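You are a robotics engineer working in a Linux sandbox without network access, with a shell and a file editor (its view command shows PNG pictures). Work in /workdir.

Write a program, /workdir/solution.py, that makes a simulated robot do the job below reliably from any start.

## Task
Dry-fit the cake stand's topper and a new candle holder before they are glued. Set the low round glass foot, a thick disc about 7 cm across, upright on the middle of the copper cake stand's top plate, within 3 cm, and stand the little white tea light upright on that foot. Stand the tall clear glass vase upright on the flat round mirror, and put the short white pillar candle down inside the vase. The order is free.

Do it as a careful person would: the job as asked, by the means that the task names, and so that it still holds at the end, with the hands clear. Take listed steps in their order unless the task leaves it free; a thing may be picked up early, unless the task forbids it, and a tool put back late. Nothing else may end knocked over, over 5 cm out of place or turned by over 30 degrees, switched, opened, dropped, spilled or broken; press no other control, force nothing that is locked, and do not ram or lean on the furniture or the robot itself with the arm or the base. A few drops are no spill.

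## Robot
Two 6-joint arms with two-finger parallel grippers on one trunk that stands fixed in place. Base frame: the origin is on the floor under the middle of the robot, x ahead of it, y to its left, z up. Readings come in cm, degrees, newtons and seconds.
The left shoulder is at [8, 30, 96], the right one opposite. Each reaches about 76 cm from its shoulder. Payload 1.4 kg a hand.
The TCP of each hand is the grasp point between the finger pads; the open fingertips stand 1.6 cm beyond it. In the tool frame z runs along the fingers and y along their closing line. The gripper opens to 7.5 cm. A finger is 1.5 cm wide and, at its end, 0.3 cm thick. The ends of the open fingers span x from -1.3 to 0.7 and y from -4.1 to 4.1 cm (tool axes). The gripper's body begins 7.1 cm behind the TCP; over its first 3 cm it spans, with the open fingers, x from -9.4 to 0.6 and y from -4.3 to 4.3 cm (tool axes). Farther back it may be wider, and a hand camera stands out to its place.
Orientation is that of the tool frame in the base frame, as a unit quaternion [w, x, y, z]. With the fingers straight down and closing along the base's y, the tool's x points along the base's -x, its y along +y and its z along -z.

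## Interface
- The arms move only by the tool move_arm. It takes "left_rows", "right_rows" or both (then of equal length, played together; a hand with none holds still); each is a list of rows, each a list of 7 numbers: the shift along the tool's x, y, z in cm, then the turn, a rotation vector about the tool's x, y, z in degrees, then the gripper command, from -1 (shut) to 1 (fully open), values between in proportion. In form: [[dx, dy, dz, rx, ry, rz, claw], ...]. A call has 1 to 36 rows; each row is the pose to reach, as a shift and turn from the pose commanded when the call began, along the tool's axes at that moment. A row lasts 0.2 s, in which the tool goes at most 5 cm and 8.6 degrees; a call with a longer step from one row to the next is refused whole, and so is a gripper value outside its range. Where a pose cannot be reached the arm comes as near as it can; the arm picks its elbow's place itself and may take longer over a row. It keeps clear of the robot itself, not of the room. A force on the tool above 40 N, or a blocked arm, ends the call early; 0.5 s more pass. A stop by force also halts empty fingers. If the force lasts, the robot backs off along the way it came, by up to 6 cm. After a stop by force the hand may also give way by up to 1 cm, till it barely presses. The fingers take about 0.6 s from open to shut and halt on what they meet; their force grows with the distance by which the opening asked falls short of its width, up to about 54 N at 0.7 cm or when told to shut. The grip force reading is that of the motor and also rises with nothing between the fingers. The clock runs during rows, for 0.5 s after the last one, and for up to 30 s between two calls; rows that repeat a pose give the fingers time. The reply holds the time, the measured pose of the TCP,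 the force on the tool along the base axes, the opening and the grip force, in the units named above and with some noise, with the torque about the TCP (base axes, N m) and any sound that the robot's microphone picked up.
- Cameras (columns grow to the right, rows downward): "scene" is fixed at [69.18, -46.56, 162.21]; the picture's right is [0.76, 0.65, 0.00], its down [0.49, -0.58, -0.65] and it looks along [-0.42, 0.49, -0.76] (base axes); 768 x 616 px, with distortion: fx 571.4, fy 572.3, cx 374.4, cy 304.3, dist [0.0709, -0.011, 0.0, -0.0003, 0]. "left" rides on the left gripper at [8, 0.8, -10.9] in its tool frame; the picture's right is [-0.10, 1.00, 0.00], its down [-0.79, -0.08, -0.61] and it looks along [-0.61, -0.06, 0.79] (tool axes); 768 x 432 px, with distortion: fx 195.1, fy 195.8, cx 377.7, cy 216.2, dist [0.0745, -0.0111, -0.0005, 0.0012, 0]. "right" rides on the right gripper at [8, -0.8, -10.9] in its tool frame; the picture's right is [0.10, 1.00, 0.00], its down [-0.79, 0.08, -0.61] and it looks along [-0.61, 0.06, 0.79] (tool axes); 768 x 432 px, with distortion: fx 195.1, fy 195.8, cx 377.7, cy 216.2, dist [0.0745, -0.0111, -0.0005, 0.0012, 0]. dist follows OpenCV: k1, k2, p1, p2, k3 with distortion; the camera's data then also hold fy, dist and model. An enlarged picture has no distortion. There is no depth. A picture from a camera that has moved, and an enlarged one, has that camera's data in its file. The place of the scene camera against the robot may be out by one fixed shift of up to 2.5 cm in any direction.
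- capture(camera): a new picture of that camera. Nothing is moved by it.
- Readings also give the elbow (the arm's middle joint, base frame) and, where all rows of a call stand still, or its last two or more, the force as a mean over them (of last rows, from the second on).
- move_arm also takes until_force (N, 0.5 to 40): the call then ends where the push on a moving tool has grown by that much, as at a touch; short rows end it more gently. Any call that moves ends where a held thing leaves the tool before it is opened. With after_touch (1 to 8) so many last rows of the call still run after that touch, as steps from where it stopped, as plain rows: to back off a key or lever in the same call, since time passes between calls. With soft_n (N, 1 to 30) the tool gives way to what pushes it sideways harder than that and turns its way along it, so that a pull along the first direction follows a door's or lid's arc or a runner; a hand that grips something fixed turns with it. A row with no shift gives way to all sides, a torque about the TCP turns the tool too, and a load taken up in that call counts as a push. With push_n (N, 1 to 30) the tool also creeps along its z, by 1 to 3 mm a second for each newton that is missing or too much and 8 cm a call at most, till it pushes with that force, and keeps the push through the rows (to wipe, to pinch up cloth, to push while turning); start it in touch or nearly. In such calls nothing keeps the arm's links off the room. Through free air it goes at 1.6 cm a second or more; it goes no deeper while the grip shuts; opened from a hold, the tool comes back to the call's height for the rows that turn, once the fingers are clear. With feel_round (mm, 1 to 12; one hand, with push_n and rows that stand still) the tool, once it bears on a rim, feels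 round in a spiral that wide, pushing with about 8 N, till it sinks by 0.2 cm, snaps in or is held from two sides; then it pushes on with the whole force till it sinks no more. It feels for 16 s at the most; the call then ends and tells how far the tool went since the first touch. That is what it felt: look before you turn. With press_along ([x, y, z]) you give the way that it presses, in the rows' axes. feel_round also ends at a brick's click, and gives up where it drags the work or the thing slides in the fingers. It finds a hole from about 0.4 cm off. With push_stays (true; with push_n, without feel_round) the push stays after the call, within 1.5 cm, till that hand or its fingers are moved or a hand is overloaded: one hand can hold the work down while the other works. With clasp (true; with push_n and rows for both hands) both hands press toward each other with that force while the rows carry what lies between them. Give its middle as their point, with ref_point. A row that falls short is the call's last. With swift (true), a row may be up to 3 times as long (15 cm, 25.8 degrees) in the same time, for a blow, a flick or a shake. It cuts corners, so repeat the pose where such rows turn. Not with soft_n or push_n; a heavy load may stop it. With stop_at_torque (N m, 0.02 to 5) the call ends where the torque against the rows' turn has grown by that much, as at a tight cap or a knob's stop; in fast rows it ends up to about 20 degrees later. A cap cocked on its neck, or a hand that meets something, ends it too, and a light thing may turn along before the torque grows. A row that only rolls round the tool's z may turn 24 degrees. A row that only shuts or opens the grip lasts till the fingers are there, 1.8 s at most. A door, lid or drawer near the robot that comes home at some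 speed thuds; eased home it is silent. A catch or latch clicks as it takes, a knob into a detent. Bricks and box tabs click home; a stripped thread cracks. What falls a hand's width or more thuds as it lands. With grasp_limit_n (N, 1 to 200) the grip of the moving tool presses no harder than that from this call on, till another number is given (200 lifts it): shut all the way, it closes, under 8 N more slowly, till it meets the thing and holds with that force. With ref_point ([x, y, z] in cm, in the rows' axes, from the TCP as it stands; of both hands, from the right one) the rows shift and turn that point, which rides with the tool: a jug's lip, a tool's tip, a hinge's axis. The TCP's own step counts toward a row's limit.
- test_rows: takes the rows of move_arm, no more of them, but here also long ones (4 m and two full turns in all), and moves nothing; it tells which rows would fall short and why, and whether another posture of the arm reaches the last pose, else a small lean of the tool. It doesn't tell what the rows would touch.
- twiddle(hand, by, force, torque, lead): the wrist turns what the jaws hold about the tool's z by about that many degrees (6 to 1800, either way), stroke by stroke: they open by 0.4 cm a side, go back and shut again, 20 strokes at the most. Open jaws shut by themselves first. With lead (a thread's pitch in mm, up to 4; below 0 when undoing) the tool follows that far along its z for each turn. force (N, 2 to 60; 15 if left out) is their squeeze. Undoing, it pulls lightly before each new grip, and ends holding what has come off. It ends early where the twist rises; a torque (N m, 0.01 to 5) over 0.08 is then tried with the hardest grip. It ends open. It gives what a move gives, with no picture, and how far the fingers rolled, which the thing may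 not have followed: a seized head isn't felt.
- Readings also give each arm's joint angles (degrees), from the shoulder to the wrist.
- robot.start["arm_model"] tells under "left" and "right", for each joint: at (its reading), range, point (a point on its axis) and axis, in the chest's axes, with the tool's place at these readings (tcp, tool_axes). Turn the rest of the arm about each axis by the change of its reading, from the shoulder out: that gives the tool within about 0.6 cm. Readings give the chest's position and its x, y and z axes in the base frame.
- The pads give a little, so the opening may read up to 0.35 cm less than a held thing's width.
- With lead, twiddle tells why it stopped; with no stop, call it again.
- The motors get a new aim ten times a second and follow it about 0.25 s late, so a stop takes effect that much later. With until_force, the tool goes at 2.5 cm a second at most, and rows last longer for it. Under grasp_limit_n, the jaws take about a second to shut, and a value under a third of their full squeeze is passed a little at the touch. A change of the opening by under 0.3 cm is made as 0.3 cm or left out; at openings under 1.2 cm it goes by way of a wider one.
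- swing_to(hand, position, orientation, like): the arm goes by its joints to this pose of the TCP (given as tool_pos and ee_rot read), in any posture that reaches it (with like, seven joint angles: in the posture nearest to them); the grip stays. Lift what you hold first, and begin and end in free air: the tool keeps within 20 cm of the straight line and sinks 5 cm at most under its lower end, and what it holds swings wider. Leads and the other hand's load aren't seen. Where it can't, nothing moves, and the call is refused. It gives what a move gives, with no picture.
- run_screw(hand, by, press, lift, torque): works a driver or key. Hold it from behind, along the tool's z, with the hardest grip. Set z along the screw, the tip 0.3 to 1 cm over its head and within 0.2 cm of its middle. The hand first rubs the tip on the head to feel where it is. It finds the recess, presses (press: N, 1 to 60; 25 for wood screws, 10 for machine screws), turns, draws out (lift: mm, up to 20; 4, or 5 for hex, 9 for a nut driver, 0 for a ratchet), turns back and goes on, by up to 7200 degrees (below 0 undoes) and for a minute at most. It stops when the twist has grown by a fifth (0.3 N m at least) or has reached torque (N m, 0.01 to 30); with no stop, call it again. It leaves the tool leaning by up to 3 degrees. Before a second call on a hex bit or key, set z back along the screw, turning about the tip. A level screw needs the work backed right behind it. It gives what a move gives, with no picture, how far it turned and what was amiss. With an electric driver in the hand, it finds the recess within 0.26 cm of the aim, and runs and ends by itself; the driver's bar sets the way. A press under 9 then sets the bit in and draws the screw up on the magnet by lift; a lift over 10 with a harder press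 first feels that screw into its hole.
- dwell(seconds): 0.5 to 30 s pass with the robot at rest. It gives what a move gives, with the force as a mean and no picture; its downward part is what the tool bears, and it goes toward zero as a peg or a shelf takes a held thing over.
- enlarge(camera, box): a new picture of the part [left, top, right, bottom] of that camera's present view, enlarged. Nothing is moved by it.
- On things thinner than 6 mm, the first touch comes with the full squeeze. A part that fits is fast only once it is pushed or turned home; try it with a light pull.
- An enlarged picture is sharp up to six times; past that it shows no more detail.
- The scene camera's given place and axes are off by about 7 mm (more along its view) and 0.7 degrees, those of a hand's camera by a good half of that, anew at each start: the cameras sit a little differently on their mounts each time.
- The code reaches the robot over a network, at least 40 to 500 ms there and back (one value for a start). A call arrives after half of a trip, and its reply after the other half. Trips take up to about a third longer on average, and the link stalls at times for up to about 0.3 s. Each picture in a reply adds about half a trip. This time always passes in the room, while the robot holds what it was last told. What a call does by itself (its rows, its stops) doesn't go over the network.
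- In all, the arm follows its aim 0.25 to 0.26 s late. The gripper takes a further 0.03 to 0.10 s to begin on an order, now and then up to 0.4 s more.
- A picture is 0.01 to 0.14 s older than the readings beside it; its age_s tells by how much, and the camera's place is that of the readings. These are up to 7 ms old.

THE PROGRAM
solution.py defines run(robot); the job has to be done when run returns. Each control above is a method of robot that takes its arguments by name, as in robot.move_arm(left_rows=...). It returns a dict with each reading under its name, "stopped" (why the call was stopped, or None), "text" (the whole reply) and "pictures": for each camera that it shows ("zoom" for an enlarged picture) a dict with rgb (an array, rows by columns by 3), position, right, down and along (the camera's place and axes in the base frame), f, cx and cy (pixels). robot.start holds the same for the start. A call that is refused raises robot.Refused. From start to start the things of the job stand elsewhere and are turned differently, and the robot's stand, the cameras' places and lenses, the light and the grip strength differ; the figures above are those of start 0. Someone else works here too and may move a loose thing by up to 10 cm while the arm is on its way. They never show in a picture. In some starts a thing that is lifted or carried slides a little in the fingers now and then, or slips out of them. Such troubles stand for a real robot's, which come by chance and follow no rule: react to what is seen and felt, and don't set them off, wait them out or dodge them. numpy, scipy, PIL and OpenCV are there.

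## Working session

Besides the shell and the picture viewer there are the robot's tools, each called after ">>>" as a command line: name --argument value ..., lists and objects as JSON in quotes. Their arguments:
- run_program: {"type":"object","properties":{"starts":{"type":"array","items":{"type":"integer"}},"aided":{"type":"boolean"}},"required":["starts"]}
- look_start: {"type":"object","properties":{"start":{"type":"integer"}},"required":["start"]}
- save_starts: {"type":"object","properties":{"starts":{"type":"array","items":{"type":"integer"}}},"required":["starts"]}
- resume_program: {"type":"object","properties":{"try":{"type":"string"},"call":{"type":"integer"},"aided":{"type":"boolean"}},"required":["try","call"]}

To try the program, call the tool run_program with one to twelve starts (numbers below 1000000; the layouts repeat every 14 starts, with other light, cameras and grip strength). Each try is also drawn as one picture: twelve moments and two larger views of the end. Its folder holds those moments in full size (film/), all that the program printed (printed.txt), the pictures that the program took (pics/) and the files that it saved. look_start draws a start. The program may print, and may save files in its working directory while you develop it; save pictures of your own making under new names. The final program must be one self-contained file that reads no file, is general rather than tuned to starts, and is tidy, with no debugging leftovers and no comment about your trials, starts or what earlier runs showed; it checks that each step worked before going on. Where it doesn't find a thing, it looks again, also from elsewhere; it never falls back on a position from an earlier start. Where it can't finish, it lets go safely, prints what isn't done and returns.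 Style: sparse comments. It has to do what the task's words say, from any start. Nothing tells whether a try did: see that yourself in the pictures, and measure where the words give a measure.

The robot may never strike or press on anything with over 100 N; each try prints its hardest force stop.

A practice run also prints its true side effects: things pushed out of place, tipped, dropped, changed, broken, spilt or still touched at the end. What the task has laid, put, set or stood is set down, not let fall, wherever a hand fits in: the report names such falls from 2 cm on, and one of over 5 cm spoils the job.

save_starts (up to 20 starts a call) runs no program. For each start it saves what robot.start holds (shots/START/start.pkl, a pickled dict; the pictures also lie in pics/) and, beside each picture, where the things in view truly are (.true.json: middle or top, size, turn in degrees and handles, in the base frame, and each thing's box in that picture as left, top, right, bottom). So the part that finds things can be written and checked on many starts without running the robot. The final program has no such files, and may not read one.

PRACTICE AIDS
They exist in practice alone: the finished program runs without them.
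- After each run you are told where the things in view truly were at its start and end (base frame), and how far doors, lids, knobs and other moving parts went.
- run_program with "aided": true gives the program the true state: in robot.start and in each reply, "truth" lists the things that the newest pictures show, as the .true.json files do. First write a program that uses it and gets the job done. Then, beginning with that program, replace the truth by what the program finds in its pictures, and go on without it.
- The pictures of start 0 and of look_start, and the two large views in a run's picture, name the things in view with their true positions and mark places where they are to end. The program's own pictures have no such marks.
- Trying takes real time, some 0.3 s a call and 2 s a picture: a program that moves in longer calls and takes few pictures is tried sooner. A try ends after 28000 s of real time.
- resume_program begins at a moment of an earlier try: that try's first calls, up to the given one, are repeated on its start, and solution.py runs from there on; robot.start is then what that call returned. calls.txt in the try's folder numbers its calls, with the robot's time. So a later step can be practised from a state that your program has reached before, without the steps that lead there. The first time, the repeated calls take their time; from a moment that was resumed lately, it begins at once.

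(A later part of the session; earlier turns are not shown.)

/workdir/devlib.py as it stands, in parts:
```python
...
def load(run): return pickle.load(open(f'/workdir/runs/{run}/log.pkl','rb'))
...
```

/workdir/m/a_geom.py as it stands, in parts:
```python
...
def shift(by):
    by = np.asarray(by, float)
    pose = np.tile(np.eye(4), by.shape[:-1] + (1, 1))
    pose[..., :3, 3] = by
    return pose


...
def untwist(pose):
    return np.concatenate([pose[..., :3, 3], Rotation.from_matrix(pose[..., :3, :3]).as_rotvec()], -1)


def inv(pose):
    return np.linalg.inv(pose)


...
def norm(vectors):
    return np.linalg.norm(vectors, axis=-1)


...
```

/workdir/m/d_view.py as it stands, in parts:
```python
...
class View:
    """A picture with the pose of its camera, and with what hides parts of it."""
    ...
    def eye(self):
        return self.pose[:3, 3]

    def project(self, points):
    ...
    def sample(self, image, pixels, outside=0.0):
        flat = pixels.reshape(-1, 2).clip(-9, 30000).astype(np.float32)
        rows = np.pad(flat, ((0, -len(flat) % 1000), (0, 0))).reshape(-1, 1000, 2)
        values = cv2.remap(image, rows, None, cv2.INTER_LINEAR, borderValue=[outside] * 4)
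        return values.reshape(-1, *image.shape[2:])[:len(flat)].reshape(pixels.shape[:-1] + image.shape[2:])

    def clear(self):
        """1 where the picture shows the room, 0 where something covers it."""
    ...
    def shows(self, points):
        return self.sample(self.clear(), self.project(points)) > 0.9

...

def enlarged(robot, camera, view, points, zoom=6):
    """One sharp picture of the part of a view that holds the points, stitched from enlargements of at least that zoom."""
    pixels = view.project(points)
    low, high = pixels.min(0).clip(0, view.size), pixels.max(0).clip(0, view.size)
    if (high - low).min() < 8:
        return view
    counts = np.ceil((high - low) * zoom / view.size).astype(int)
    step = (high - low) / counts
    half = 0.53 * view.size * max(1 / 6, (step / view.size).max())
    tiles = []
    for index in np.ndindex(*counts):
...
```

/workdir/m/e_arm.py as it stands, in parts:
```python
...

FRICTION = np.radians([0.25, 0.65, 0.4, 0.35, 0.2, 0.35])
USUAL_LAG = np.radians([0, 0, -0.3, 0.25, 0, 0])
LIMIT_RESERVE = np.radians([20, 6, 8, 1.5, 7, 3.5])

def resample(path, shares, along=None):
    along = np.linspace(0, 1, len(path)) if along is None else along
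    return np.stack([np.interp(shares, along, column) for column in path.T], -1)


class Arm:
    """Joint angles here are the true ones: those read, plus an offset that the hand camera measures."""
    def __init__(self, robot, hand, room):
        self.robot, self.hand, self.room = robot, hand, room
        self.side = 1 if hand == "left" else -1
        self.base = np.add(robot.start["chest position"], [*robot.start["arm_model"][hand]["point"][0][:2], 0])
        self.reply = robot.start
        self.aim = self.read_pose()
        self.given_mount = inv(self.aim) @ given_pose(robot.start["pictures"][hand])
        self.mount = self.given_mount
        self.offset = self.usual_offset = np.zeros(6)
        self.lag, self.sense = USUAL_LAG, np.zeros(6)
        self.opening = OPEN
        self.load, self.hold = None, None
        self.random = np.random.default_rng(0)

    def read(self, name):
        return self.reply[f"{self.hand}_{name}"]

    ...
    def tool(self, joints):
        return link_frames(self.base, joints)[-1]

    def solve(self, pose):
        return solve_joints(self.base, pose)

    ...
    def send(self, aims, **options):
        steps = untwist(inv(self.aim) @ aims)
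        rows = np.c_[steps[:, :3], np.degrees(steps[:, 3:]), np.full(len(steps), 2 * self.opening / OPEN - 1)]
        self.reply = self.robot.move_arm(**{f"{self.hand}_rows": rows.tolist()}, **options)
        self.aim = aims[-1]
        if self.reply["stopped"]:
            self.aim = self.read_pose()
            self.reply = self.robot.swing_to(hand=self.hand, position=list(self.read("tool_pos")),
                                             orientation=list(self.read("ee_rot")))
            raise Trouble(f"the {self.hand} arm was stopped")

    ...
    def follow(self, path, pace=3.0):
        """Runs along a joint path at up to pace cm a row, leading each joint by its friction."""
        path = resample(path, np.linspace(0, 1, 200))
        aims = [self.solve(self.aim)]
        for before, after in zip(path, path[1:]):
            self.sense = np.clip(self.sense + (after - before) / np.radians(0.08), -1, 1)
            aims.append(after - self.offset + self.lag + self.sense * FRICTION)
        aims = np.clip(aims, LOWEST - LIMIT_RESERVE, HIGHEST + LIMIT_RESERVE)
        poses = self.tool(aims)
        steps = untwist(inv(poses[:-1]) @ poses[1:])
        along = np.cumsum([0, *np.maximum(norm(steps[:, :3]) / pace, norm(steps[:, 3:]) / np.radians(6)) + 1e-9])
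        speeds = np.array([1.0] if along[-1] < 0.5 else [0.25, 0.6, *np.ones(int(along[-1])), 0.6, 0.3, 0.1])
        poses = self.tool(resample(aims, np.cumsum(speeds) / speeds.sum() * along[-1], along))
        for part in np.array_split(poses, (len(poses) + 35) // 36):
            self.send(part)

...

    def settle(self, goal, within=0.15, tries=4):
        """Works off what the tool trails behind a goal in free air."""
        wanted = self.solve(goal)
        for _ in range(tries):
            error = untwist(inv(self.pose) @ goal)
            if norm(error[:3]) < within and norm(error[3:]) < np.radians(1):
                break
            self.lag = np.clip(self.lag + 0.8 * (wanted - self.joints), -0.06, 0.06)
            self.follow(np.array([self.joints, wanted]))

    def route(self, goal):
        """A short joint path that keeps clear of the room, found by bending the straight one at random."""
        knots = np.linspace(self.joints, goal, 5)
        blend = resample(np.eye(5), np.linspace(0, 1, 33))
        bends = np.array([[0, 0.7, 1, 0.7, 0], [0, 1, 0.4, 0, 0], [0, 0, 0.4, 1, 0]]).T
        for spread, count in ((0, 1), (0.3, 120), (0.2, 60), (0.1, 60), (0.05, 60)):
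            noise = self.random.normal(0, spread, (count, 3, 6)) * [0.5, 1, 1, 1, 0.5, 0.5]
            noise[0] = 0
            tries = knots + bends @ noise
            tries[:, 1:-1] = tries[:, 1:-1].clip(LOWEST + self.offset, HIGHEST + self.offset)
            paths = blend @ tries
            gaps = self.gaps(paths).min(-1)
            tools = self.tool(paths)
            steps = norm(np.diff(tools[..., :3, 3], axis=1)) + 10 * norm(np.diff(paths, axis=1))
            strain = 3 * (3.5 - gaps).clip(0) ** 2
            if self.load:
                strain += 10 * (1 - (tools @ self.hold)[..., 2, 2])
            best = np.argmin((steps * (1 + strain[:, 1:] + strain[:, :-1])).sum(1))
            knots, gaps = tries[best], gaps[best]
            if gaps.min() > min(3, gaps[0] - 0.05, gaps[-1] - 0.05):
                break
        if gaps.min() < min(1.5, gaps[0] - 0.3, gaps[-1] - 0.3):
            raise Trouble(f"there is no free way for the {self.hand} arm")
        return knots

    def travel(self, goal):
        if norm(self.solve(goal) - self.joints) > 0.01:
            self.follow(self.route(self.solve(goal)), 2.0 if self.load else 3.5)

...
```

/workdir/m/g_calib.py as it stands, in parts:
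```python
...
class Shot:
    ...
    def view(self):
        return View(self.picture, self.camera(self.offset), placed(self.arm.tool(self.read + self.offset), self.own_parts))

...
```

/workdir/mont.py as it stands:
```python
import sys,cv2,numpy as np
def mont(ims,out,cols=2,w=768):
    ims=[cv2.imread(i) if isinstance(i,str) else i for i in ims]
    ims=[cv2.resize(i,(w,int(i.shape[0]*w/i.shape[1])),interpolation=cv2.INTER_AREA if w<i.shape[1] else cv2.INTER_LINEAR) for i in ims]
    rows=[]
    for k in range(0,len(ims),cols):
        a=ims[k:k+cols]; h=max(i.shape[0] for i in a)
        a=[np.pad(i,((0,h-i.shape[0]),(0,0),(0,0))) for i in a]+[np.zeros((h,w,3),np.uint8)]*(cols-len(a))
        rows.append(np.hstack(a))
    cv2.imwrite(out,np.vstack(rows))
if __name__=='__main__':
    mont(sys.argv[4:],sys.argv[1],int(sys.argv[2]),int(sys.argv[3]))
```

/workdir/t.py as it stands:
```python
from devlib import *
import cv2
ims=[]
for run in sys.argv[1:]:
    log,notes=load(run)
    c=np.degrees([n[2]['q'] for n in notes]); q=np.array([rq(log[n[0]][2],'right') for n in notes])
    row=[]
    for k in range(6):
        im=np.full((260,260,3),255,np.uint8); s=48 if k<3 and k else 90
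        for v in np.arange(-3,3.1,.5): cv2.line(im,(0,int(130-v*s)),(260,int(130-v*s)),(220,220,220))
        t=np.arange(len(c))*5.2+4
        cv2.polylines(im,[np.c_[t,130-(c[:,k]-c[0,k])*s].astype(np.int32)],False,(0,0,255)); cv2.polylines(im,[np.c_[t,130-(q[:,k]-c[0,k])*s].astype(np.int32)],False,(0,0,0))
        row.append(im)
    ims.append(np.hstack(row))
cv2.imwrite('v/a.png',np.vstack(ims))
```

>>> run_program --starts '[5,7]' --aided true

```text
start 5: the program ran to its end; ended at 44 s after 51 calls; force stops 0; side effects: none; picture: runs/013_start5/film.png
truly, at the start (base frame, cm): glass foot middle [58.6, 10.4, 77.2], turned 44.0 degrees; cake stand's top plate top [41.9, 16.8, 97.6], turned -45.0 degrees; tea light middle [34.9, -7.8, 77.8], turned -156.0 degrees; glass foot's top top [58.6, 10.4, 78.5], turned 44.0 degrees; glass vase middle [59.4, -23.5, 85.0], turned 35.0 degrees; round mirror top [46.0, -10.6, 76.3], turned -45.0 degrees; short pillar candle middle [61.8, 0.3, 80.7], turned 42.0 degrees; cake stand middle [41.9, 16.6, 87.5], turned -45.0 degrees; loaded glue stick middle [50.2, 32.2, 77.6], slid to 0.0 (shut 0.0, open 9.6); round mirror middle [46.0, -10.6, 76.1], turned -45.0 degrees; glue gun middle [58.7, 35.7, 77.3], turned -9.0 degrees; glue gun trigger middle [56.8, 35.2, 77.3], turned to -0.0 degrees (shut 0.0, open 17.0); bead trim middle [45.4, 3.5, 77.2]; wire stand middle [62.9, 32.2, 77.4], turned to -0.0 degrees (shut 0.0, open 75.0); short candle holder middle [68.0, 24.4, 85.8], turned -25.0 degrees; tall candle holder middle [68.6, 33.4, 87.8], turned -5.0 degrees
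truly, at the end (base frame, cm): glass foot middle [58.6, 10.4, 77.2], turned 44.0 degrees; cake stand's top plate top [41.9, 16.8, 97.6], turned -45.0 degrees; tea light middle [34.9, -7.8, 77.8], turned -156.0 degrees; glass foot's top top [58.6, 10.4, 78.5], turned 44.0 degrees; glass vase middle [59.4, -23.5, 85.0], turned 35.0 degrees; round mirror top [46.0, -10.6, 76.3], turned -45.0 degrees; short pillar candle middle [61.8, 0.3, 80.7], turned 42.0 degrees; cake stand middle [41.9, 16.6, 87.5], turned -45.0 degrees; loaded glue stick middle [50.2, 32.2, 77.6], slid to 0.0 (shut 0.0, open 9.6); glue gun middle [58.7, 35.7, 77.3], turned -9.0 degrees; glue gun trigger middle [56.8, 35.2, 77.3], turned to -0.0 degrees (shut 0.0, open 17.0); bead trim middle [45.4, 3.5, 77.2]; short candle holder middle [68.0, 24.4, 85.8], turned -25.0 degrees; tall candle holder middle [68.6, 33.4, 87.8], turned -5.0 degrees; round mirror middle [46.0, -10.6, 76.1], turned -45.0 degrees
truly, parts that move: loaded glue stick slides from 0 (shut) to 96 (open) mm: 0 at the start, 0 to 0 on the way, 0 at the end; glue gun trigger turns from 0 (shut) to 17 (open) degrees: -0 at the start, -0 to -0 on the way, -0 at the end; wire stand turns from 0 (shut) to 75 (open) degrees: -0 at the start, -0 to -0 on the way, -0 at the end

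start 7: the program ran to its end; ended at 42 s after 51 calls; force stops 0; side effects: none; picture: runs/013_start7/film.png
truly, at the start (base frame, cm): glass foot middle [63.4, 19.2, 77.2], turned 71.0 degrees; cake stand's top plate top [45.4, 27.4, 97.6], turned -45.0 degrees; tea light middle [32.7, -1.6, 77.8], turned 7.0 degrees; glass foot's top top [63.4, 19.2, 78.5], turned 71.0 degrees; glass vase middle [52.9, -18.8, 85.0], turned 28.0 degrees; round mirror top [49.5, 0.0, 76.3], turned -45.0 degrees; short pillar candle middle [69.9, 0.4, 80.7], turned -138.0 degrees; cake stand middle [45.5, 27.2, 87.5], turned -45.0 degrees; loaded glue stick middle [53.8, 42.8, 77.6], slid to 0.0 (shut 0.0, open 9.6); glue gun middle [62.3, 46.3, 77.3], turned -9.0 degrees; glue gun trigger middle [60.3, 45.8, 77.3], turned to -0.0 degrees (shut 0.0, open 17.0); wire stand middle [66.4, 42.8, 77.4], turned to -0.0 degrees (shut 0.0, open 75.0); bead trim middle [48.9, 14.1, 77.2]; round mirror middle [49.5, 0.0, 76.1], turned -45.0 degrees; tall candle holder middle [72.1, 44.0, 87.8], turned -5.0 degrees; short candle holder middle [71.5, 35.0, 85.8], turned -25.0 degrees
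truly, at the end (base frame, cm): glass foot middle [63.4, 19.2, 77.2], turned 71.0 degrees; cake stand's top plate top [45.4, 27.4, 97.6], turned -45.0 degrees; tea light middle [32.7, -1.6, 77.8], turned 7.0 degrees; glass foot's top top [63.4, 19.2, 78.5], turned 71.0 degrees; glass vase middle [52.9, -18.8, 85.0], turned 28.0 degrees; round mirror top [49.5, 0.0, 76.3], turned -45.0 degrees; short pillar candle middle [69.9, 0.4, 80.7], turned -138.0 degrees; cake stand middle [45.5, 27.2, 87.5], turned -45.0 degrees; loaded glue stick middle [53.8, 42.8, 77.6], slid to 0.0 (shut 0.0, open 9.6); glue gun middle [62.3, 46.3, 77.3], turned -9.0 degrees; glue gun trigger middle [60.3, 45.8, 77.3], turned to -0.0 degrees (shut 0.0, open 17.0); bead trim middle [48.9, 14.1, 77.2]; tall candle holder middle [72.1, 44.0, 87.8], turned -5.0 degrees; short candle holder middle [71.5, 35.0, 85.8], turned -25.0 degrees; ribbon spool middle [77.7, 28.2, 78.9], turned -45.0 degrees; round mirror middle [49.5, 0.0, 76.1], turned -45.0 degrees
truly, parts that move: loaded glue stick slides from 0 (shut) to 96 (open) mm: 0 at the start, 0 to 0 on the way, 0 at the end; glue gun trigger turns from 0 (shut) to 17 (open) degrees: -0 at the start, -0 to -0 on the way, -0 at the end; wire stand turns from 0 (shut) to 75 (open) degrees: -0 at the start, -0 to -0 on the way, -0 at the end
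```

```bash
cd /workdir && python3 t.py 013_start5 013_start7
```

```text
(no output)
```

View /workdir/v/a.png

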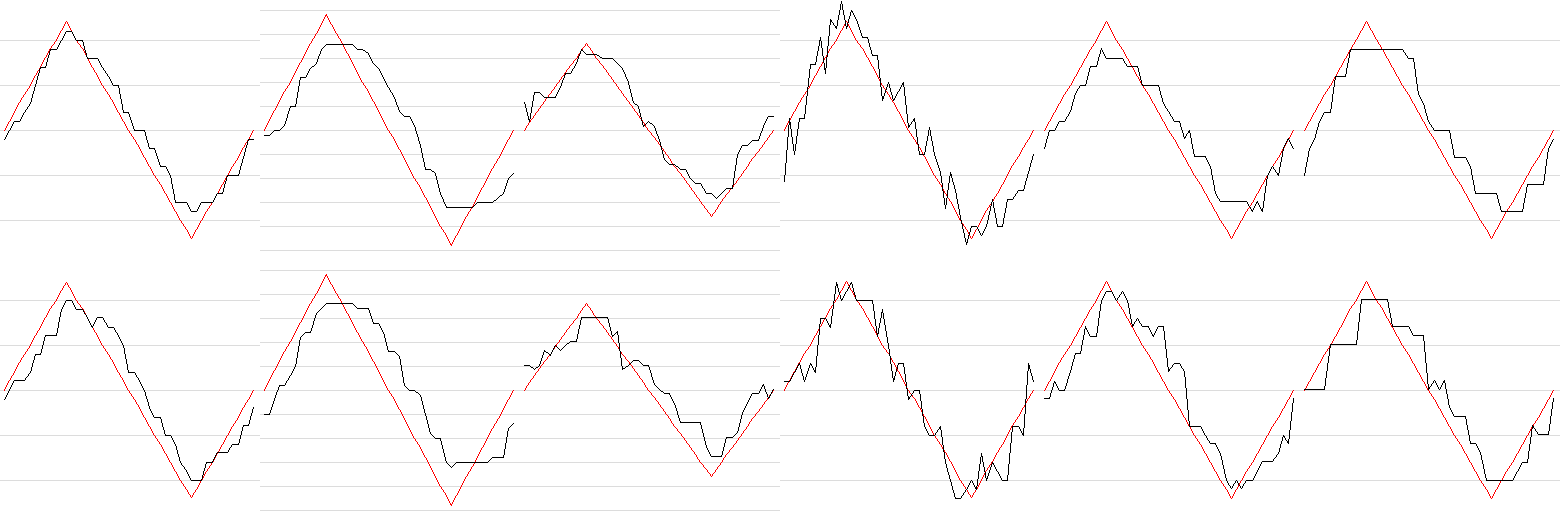

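```bash
cd /workdir && python3 - <<'EOF'
s=open('m/e_arm.py').read()
s=s.replace('''FRICTION = np.radians([0.25, 0.65, 0.4, 0.35, 0.2, 0.35])
USUAL_LAG = np.radians([0, 0, -0.3, 0.25, 0, 0])
''','''FRICTION = np.radians([0.18, 0.48, 0.28, 0.18, 0.12, 0.18])
''')
s=s.replace("self.lag, self.sense = USUAL_LAG, np.zeros(6)","self.lag, self.sense = np.zeros(6), np.zeros(6)")
s=s.replace('''            self.reply = self.robot.swing_to(hand=self.hand, position=list(self.read("tool_pos")),
                                             orientation=list(self.read("ee_rot")))
''','')
s=s.replace("(after - before) / np.radians(0.08)","(after - before) / np.radians(0.2)")
a=s.index('    def settle'); b=s.index('    def route')
s=s[:a]+'''    def settle(self, goal, within=0.25, tries=3):
        """Works off what the tool trails behind a goal in free air."""
        weights = np.array([1, 1, 1, 10, 10, 10])
        for _ in range(tries):
            now, pose = self.joints, self.pose
            error = untwist(inv(pose) @ goal) * weights
            if norm(error) < within:
                break
            effect = untwist(inv(pose) @ self.tool(now + 1e-3 * np.eye(6))) * weights * 1e3
            step = np.linalg.solve(effect @ effect.T + 12 * np.eye(6), effect @ error)
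            self.lag = self.solve(self.aim) - (now - self.offset) - self.sense * FRICTION
            self.follow(np.array([now, now + 0.9 * step]), 1.0)

'''+s[b:]
s=s.replace('''        if norm(self.solve(goal) - self.joints) > 0.01:
''','''        if not self.load:
            self.lag = np.zeros(6)
        if norm(self.solve(goal) - self.joints) > 0.01:
''')
open('m/e_arm.py','w').write(s)
EOF
cat > t.py <<'EOF'
from devlib import *
from mont import mont
import cv2
ims=[]
for n in sys.argv[1:]:
  for st in (0,1,3,4,6,7):
    log,notes=load(f'012_start{st}')
    for i,t,k in notes:
        if t=='hover' and k['thing']==n:
            im=k['view'][0][...,::-1]; w=im.shape[1]; ims.append(np.ascontiguousarray(im[:,w//2-240:w//2+240]))
mont(ims,'v/a.png',6,320)
EOF
python3 t.py foot light candle vase mirror stand
```

```text
(no output)
```

View /workdir/v/a.png

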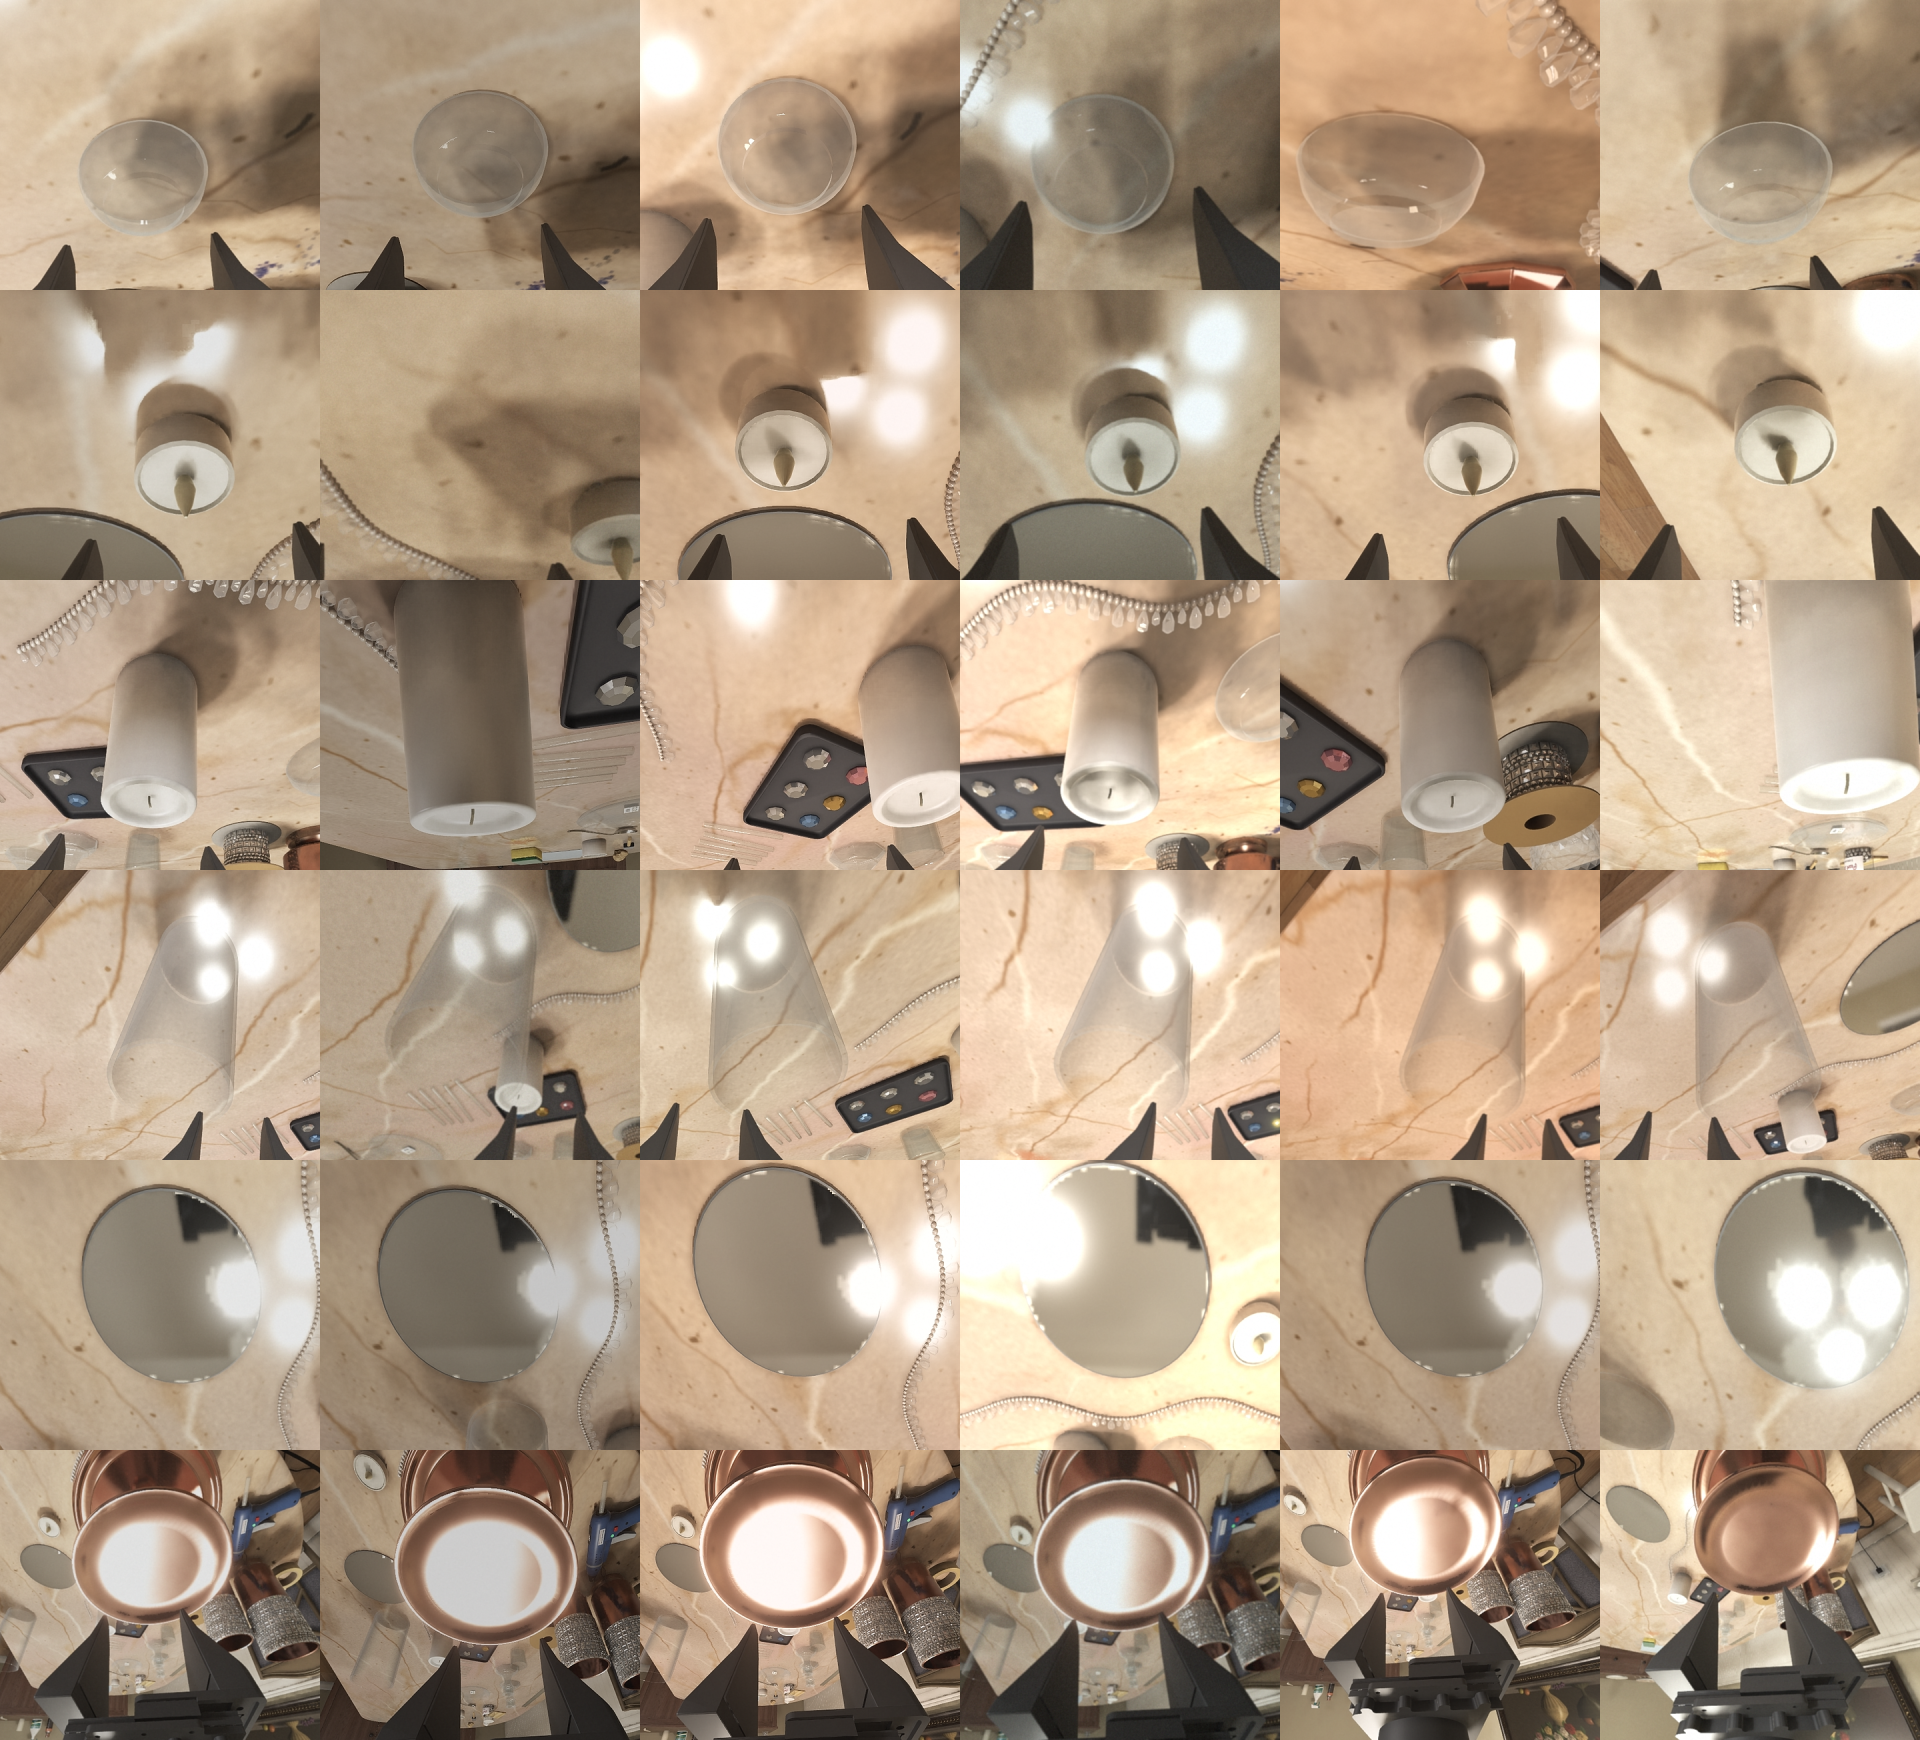

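```bash
cd /workdir && cat >> devlib.py <<'EOF'
def mkview(v,pose,cover=()):
    from d_view import View
    return View({'rgb':v[0],'f':v[1][0],'cx':v[2][0],'cy':v[2][1]},pose,cover,v[3] if len(v)>3 else None)
class Start:
    def __init__(s,log): s.start=log[0][2]
EOF
cat > t.py <<'EOF'
from devlib import *
from g_calib import *
from mont import mont
ims=[]
for st in (0,1,3,4):
    log,notes=load(f'012_start{st}')
    for i,t,k in notes:
        if t=='tips':
            a=Arm(Start(log),k['hand'],None); v=mkview(k['view'],a.given_mount); im=v.rgb[...,::-1].copy(); im=(255*(im/255)**.6).astype(np.uint8); h=k['width']/2
            for sg in (1,-1):
                P=np.array([[.75,h+1.3,-2.7],[.75,h+.8,-1.3],[.75,h+.3,1.6],[.75,h,1.6],[-.4,h,1.6],[-3.1,h,-1.3]])*[1,sg,1]
                cv2.polylines(im,[(v.project(P)*16).astype(np.int32)],False,(0,255,0),1,cv2.LINE_AA,4)
            ims.append(im)
mont(ims,'v/a.png',2,768)
EOF
python3 t.py
```

```text
(no output)
```

View /workdir/v/a.png

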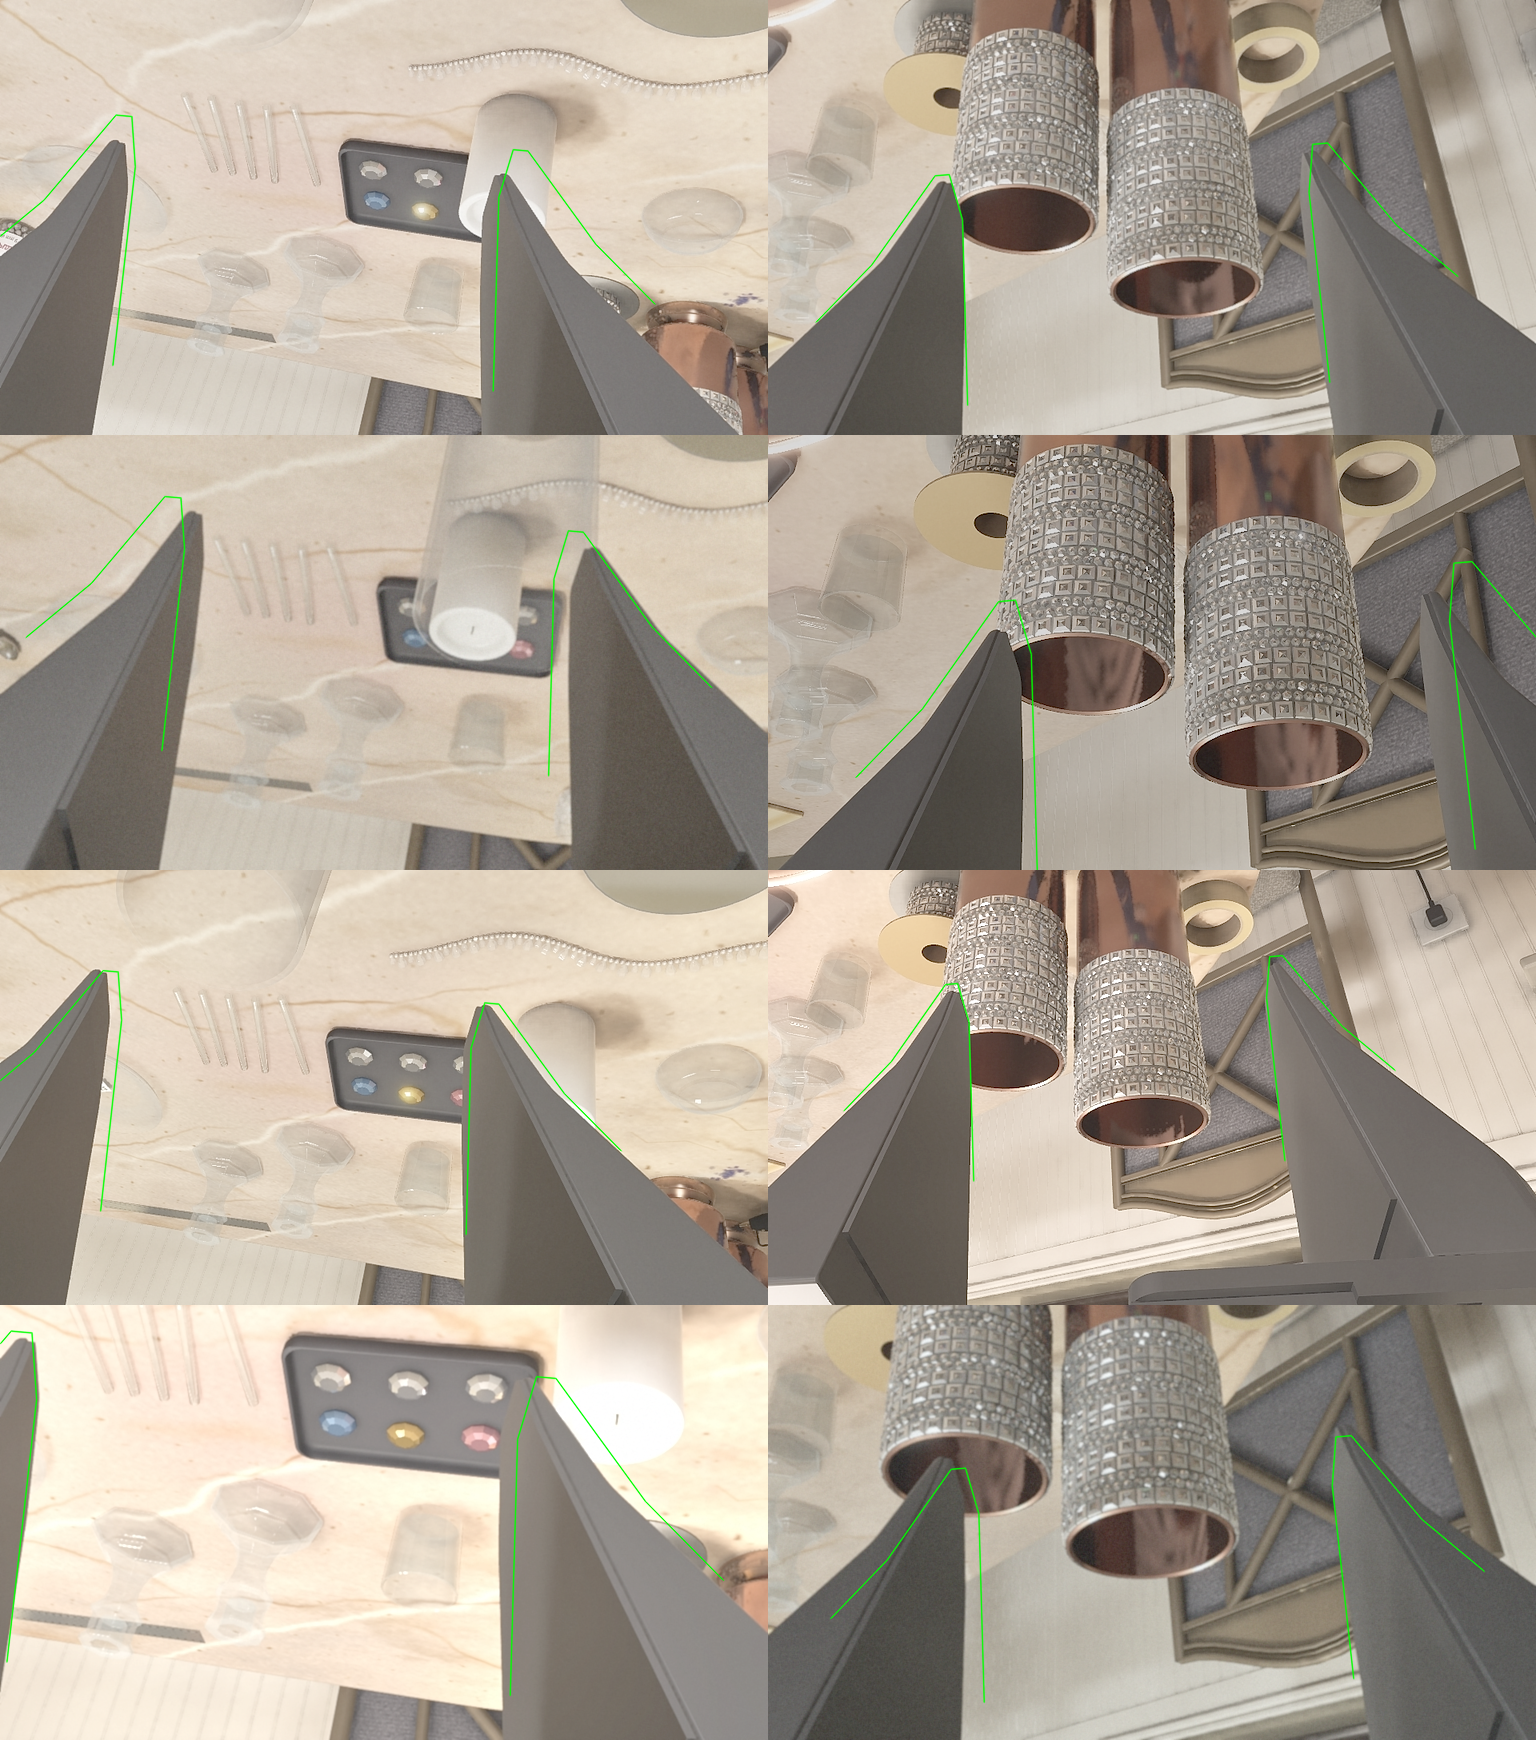

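```bash
cd /workdir && python3 - <<'EOF'
s=open('m/d_view.py').read()
s=s.replace('''

def enlarged(''','''
    def edges(self, blur):
        """Per pixel: the doubled angle of an edge times its saturated strength, then the way it gets greyer."""
        blur = 2 ** (np.round(2 * np.log2(np.clip(blur, 1, 40))) / 2)
        if blur not in self.layers:
            fine = max(1.0, 0.4 * blur)
            light = cv2.GaussianBlur(self.light(), (0, 0), fine)
            pair = light @ np.float32([[0.3, -1], [0.4, 0], [0.3, 1]])
            gx, gy = (cv2.Sobel(pair, -1, *order, scale=fine / 8) for order in ((1, 0), (0, 1)))
            power = gx ** 2 + gy ** 2 + np.float32([0.008, 0.005]) ** 2
            lines = np.dstack([gx[..., 0] ** 2 - gy[..., 0] ** 2, 2 * gx[..., 0] * gy[..., 0]]) / power[..., :1]
            greyer = np.dstack([gx[..., 1], gy[..., 1]]) / np.sqrt(power[..., 1:])
            field = np.dstack([lines, greyer]) * self.clear()[..., None]
            self.layers[blur] = cv2.GaussianBlur(field, (0, 0), 0.6 * blur) - cv2.blur(field, (int(4 * blur) * 2 + 1,) * 2)
        return self.layers[blur]

    def support(self, points, steps, outer, leeway):
        """How well the picture bears out short strokes in space, 1 at best, and what share of them it shows.

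        A stroke marked as outer has a thing to its left (in the picture) that is greyer than the table.
        """
        pixels = self.project(points)
        stroke = self.project(points + 0.1 * steps) - pixels
        length = norm(stroke) + 1e-9
        tx, ty = stroke[..., 0] / length, stroke[..., 1] / length
        field = self.sample(self.edges(leeway * self.focal[0] / np.median(norm(points - self.eye))), pixels)
        fit = field[..., 0] * (ty ** 2 - tx ** 2) - 2 * field[..., 1] * tx * ty
        fit = fit + outer * (field[..., 2] * ty - field[..., 3] * tx)
        length /= length.sum(-1, keepdims=True)
        return (fit * length).sum(-1), (self.sample(self.clear(), pixels) * length).sum(-1)


def climb(score, spread, leeways, count=300):
    """The parameters near zero with the best score(parameters, leeway), by ever closer random tries."""
    random, best = np.random.default_rng(0), np.zeros(len(spread))
    for leeway in leeways:
        for closer in (1, 0.5, 0.25):
            tries = best + random.normal(0, closer * leeway / leeways[0], (count, len(spread))) * spread
            tries[0] = best
            scores = score(tries, leeway) - 0.003 * ((tries / spread) ** 2).sum(1)
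            best = tries[scores.argmax()]
    return best


def enlarged(''')
open('m/d_view.py','w').write(s)
s=open('m/g_calib.py').read()
s+='''

FINGER_EDGE = np.array([[0.7, 1.1, -2.4], [0.7, 0.7, -1.0], [0.7, 0.2, 1.55], [0.7, 0, 1.6], [-0.3, 0, 1.6], [-3.1, 0, -1.3]])


def measure_mount(arm, view):
    """Moves the hand camera's mount until the fingers lie where a picture shows them."""
    line = resample(FINGER_EDGE, np.linspace(0, 1, 41)) + [0, arm.read("grip_width") / 2, 0]
    lines = np.array([line, line * [1, -1, 1]])
    points, steps = (lines[:, 1:] + lines[:, :-1]).reshape(-1, 3) / 2, np.diff(lines, axis=1).reshape(-1, 3)
    view.pose, view.cover = arm.given_mount, ()

    def score(moves, leeway):
        return view.support(points - moves[:, None], steps, 0, leeway)[0]

    move = climb(score, np.full(3, 0.4), (0.16, 0.08, 0.04), 600)
    if score(move[None], 0.08)[0] > 0.3:
        arm.mount = shift(move) @ arm.given_mount
    return move, score(move[None], 0.08)[0]
'''
open('m/g_calib.py','w').write(s)
EOF
cat > t.py <<'EOF'
from devlib import *
from g_calib import *
import g_calib
from mont import mont
ims=[];M=[]
for run in sorted(glob.glob('runs/012_*')):
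    log,notes=load(run[5:])
    for i,t,k in notes:
        if t=='tips':
            a=Arm(Start(log),k['hand'],None); a.reply={k['hand']+'_grip_width':k['width']}; v=mkview(k['view'],a.given_mount); im=v.rgb[...,::-1].copy(); im=(255*(im/255)**.6).astype(np.uint8); h=k['width']/2
            m,s=measure_mount(a,v); print(run,k['hand'],m,'%.2f'%s); M.append(m)
            for sg in (1,-1):
                P=(FINGER_EDGE+[0,h,0])*[1,sg,1]-m
                cv2.polylines(im,[(v.project(P)*16).astype(np.int32)],False,(0,255,0),1,cv2.LINE_AA,4)
            ims.append(im)
print(np.mean(M,0),np.std(M,0))
mont(ims[:4],'v/a.png',2,768)
EOF
time python3 t.py
```

```text
runs/012_start0 right [ 0.51  0.2  -0.06] 0.48
runs/012_start0 left [ 0.2   0.11 -0.29] 0.33
runs/012_start1 right [ 0.14 -0.38  0.09] 0.50
runs/012_start1 left [0.35 0.26 0.12] 0.28
runs/012_start3 right [-0.2   0.21  0.16] 0.40
runs/012_start3 left [ 0.09  0.03 -0.05] 0.30
runs/012_start4 right [ 0.26  0.09 -0.59] 0.36
runs/012_start4 left [-0.61  0.12  0.37] 0.34
runs/012_start5 right [-0.46  0.17  0.41] 0.52
runs/012_start5 left [-0.51  0.12  0.68] 0.22
runs/012_start6 right [ 0.77 -0.4  -0.43] 0.42
runs/012_start6 left [-0.04 -0.2  -0.4 ] 0.29
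runs/012_start7 right [0.75 0.01 0.09] 0.53
runs/012_start7 left [ 0.4   0.48 -0.65] 0.31
[ 0.12  0.06 -0.04] [0.42 0.23 0.38]
real	0m3.548s
user	0m3.045s
sys	0m0.525s
```

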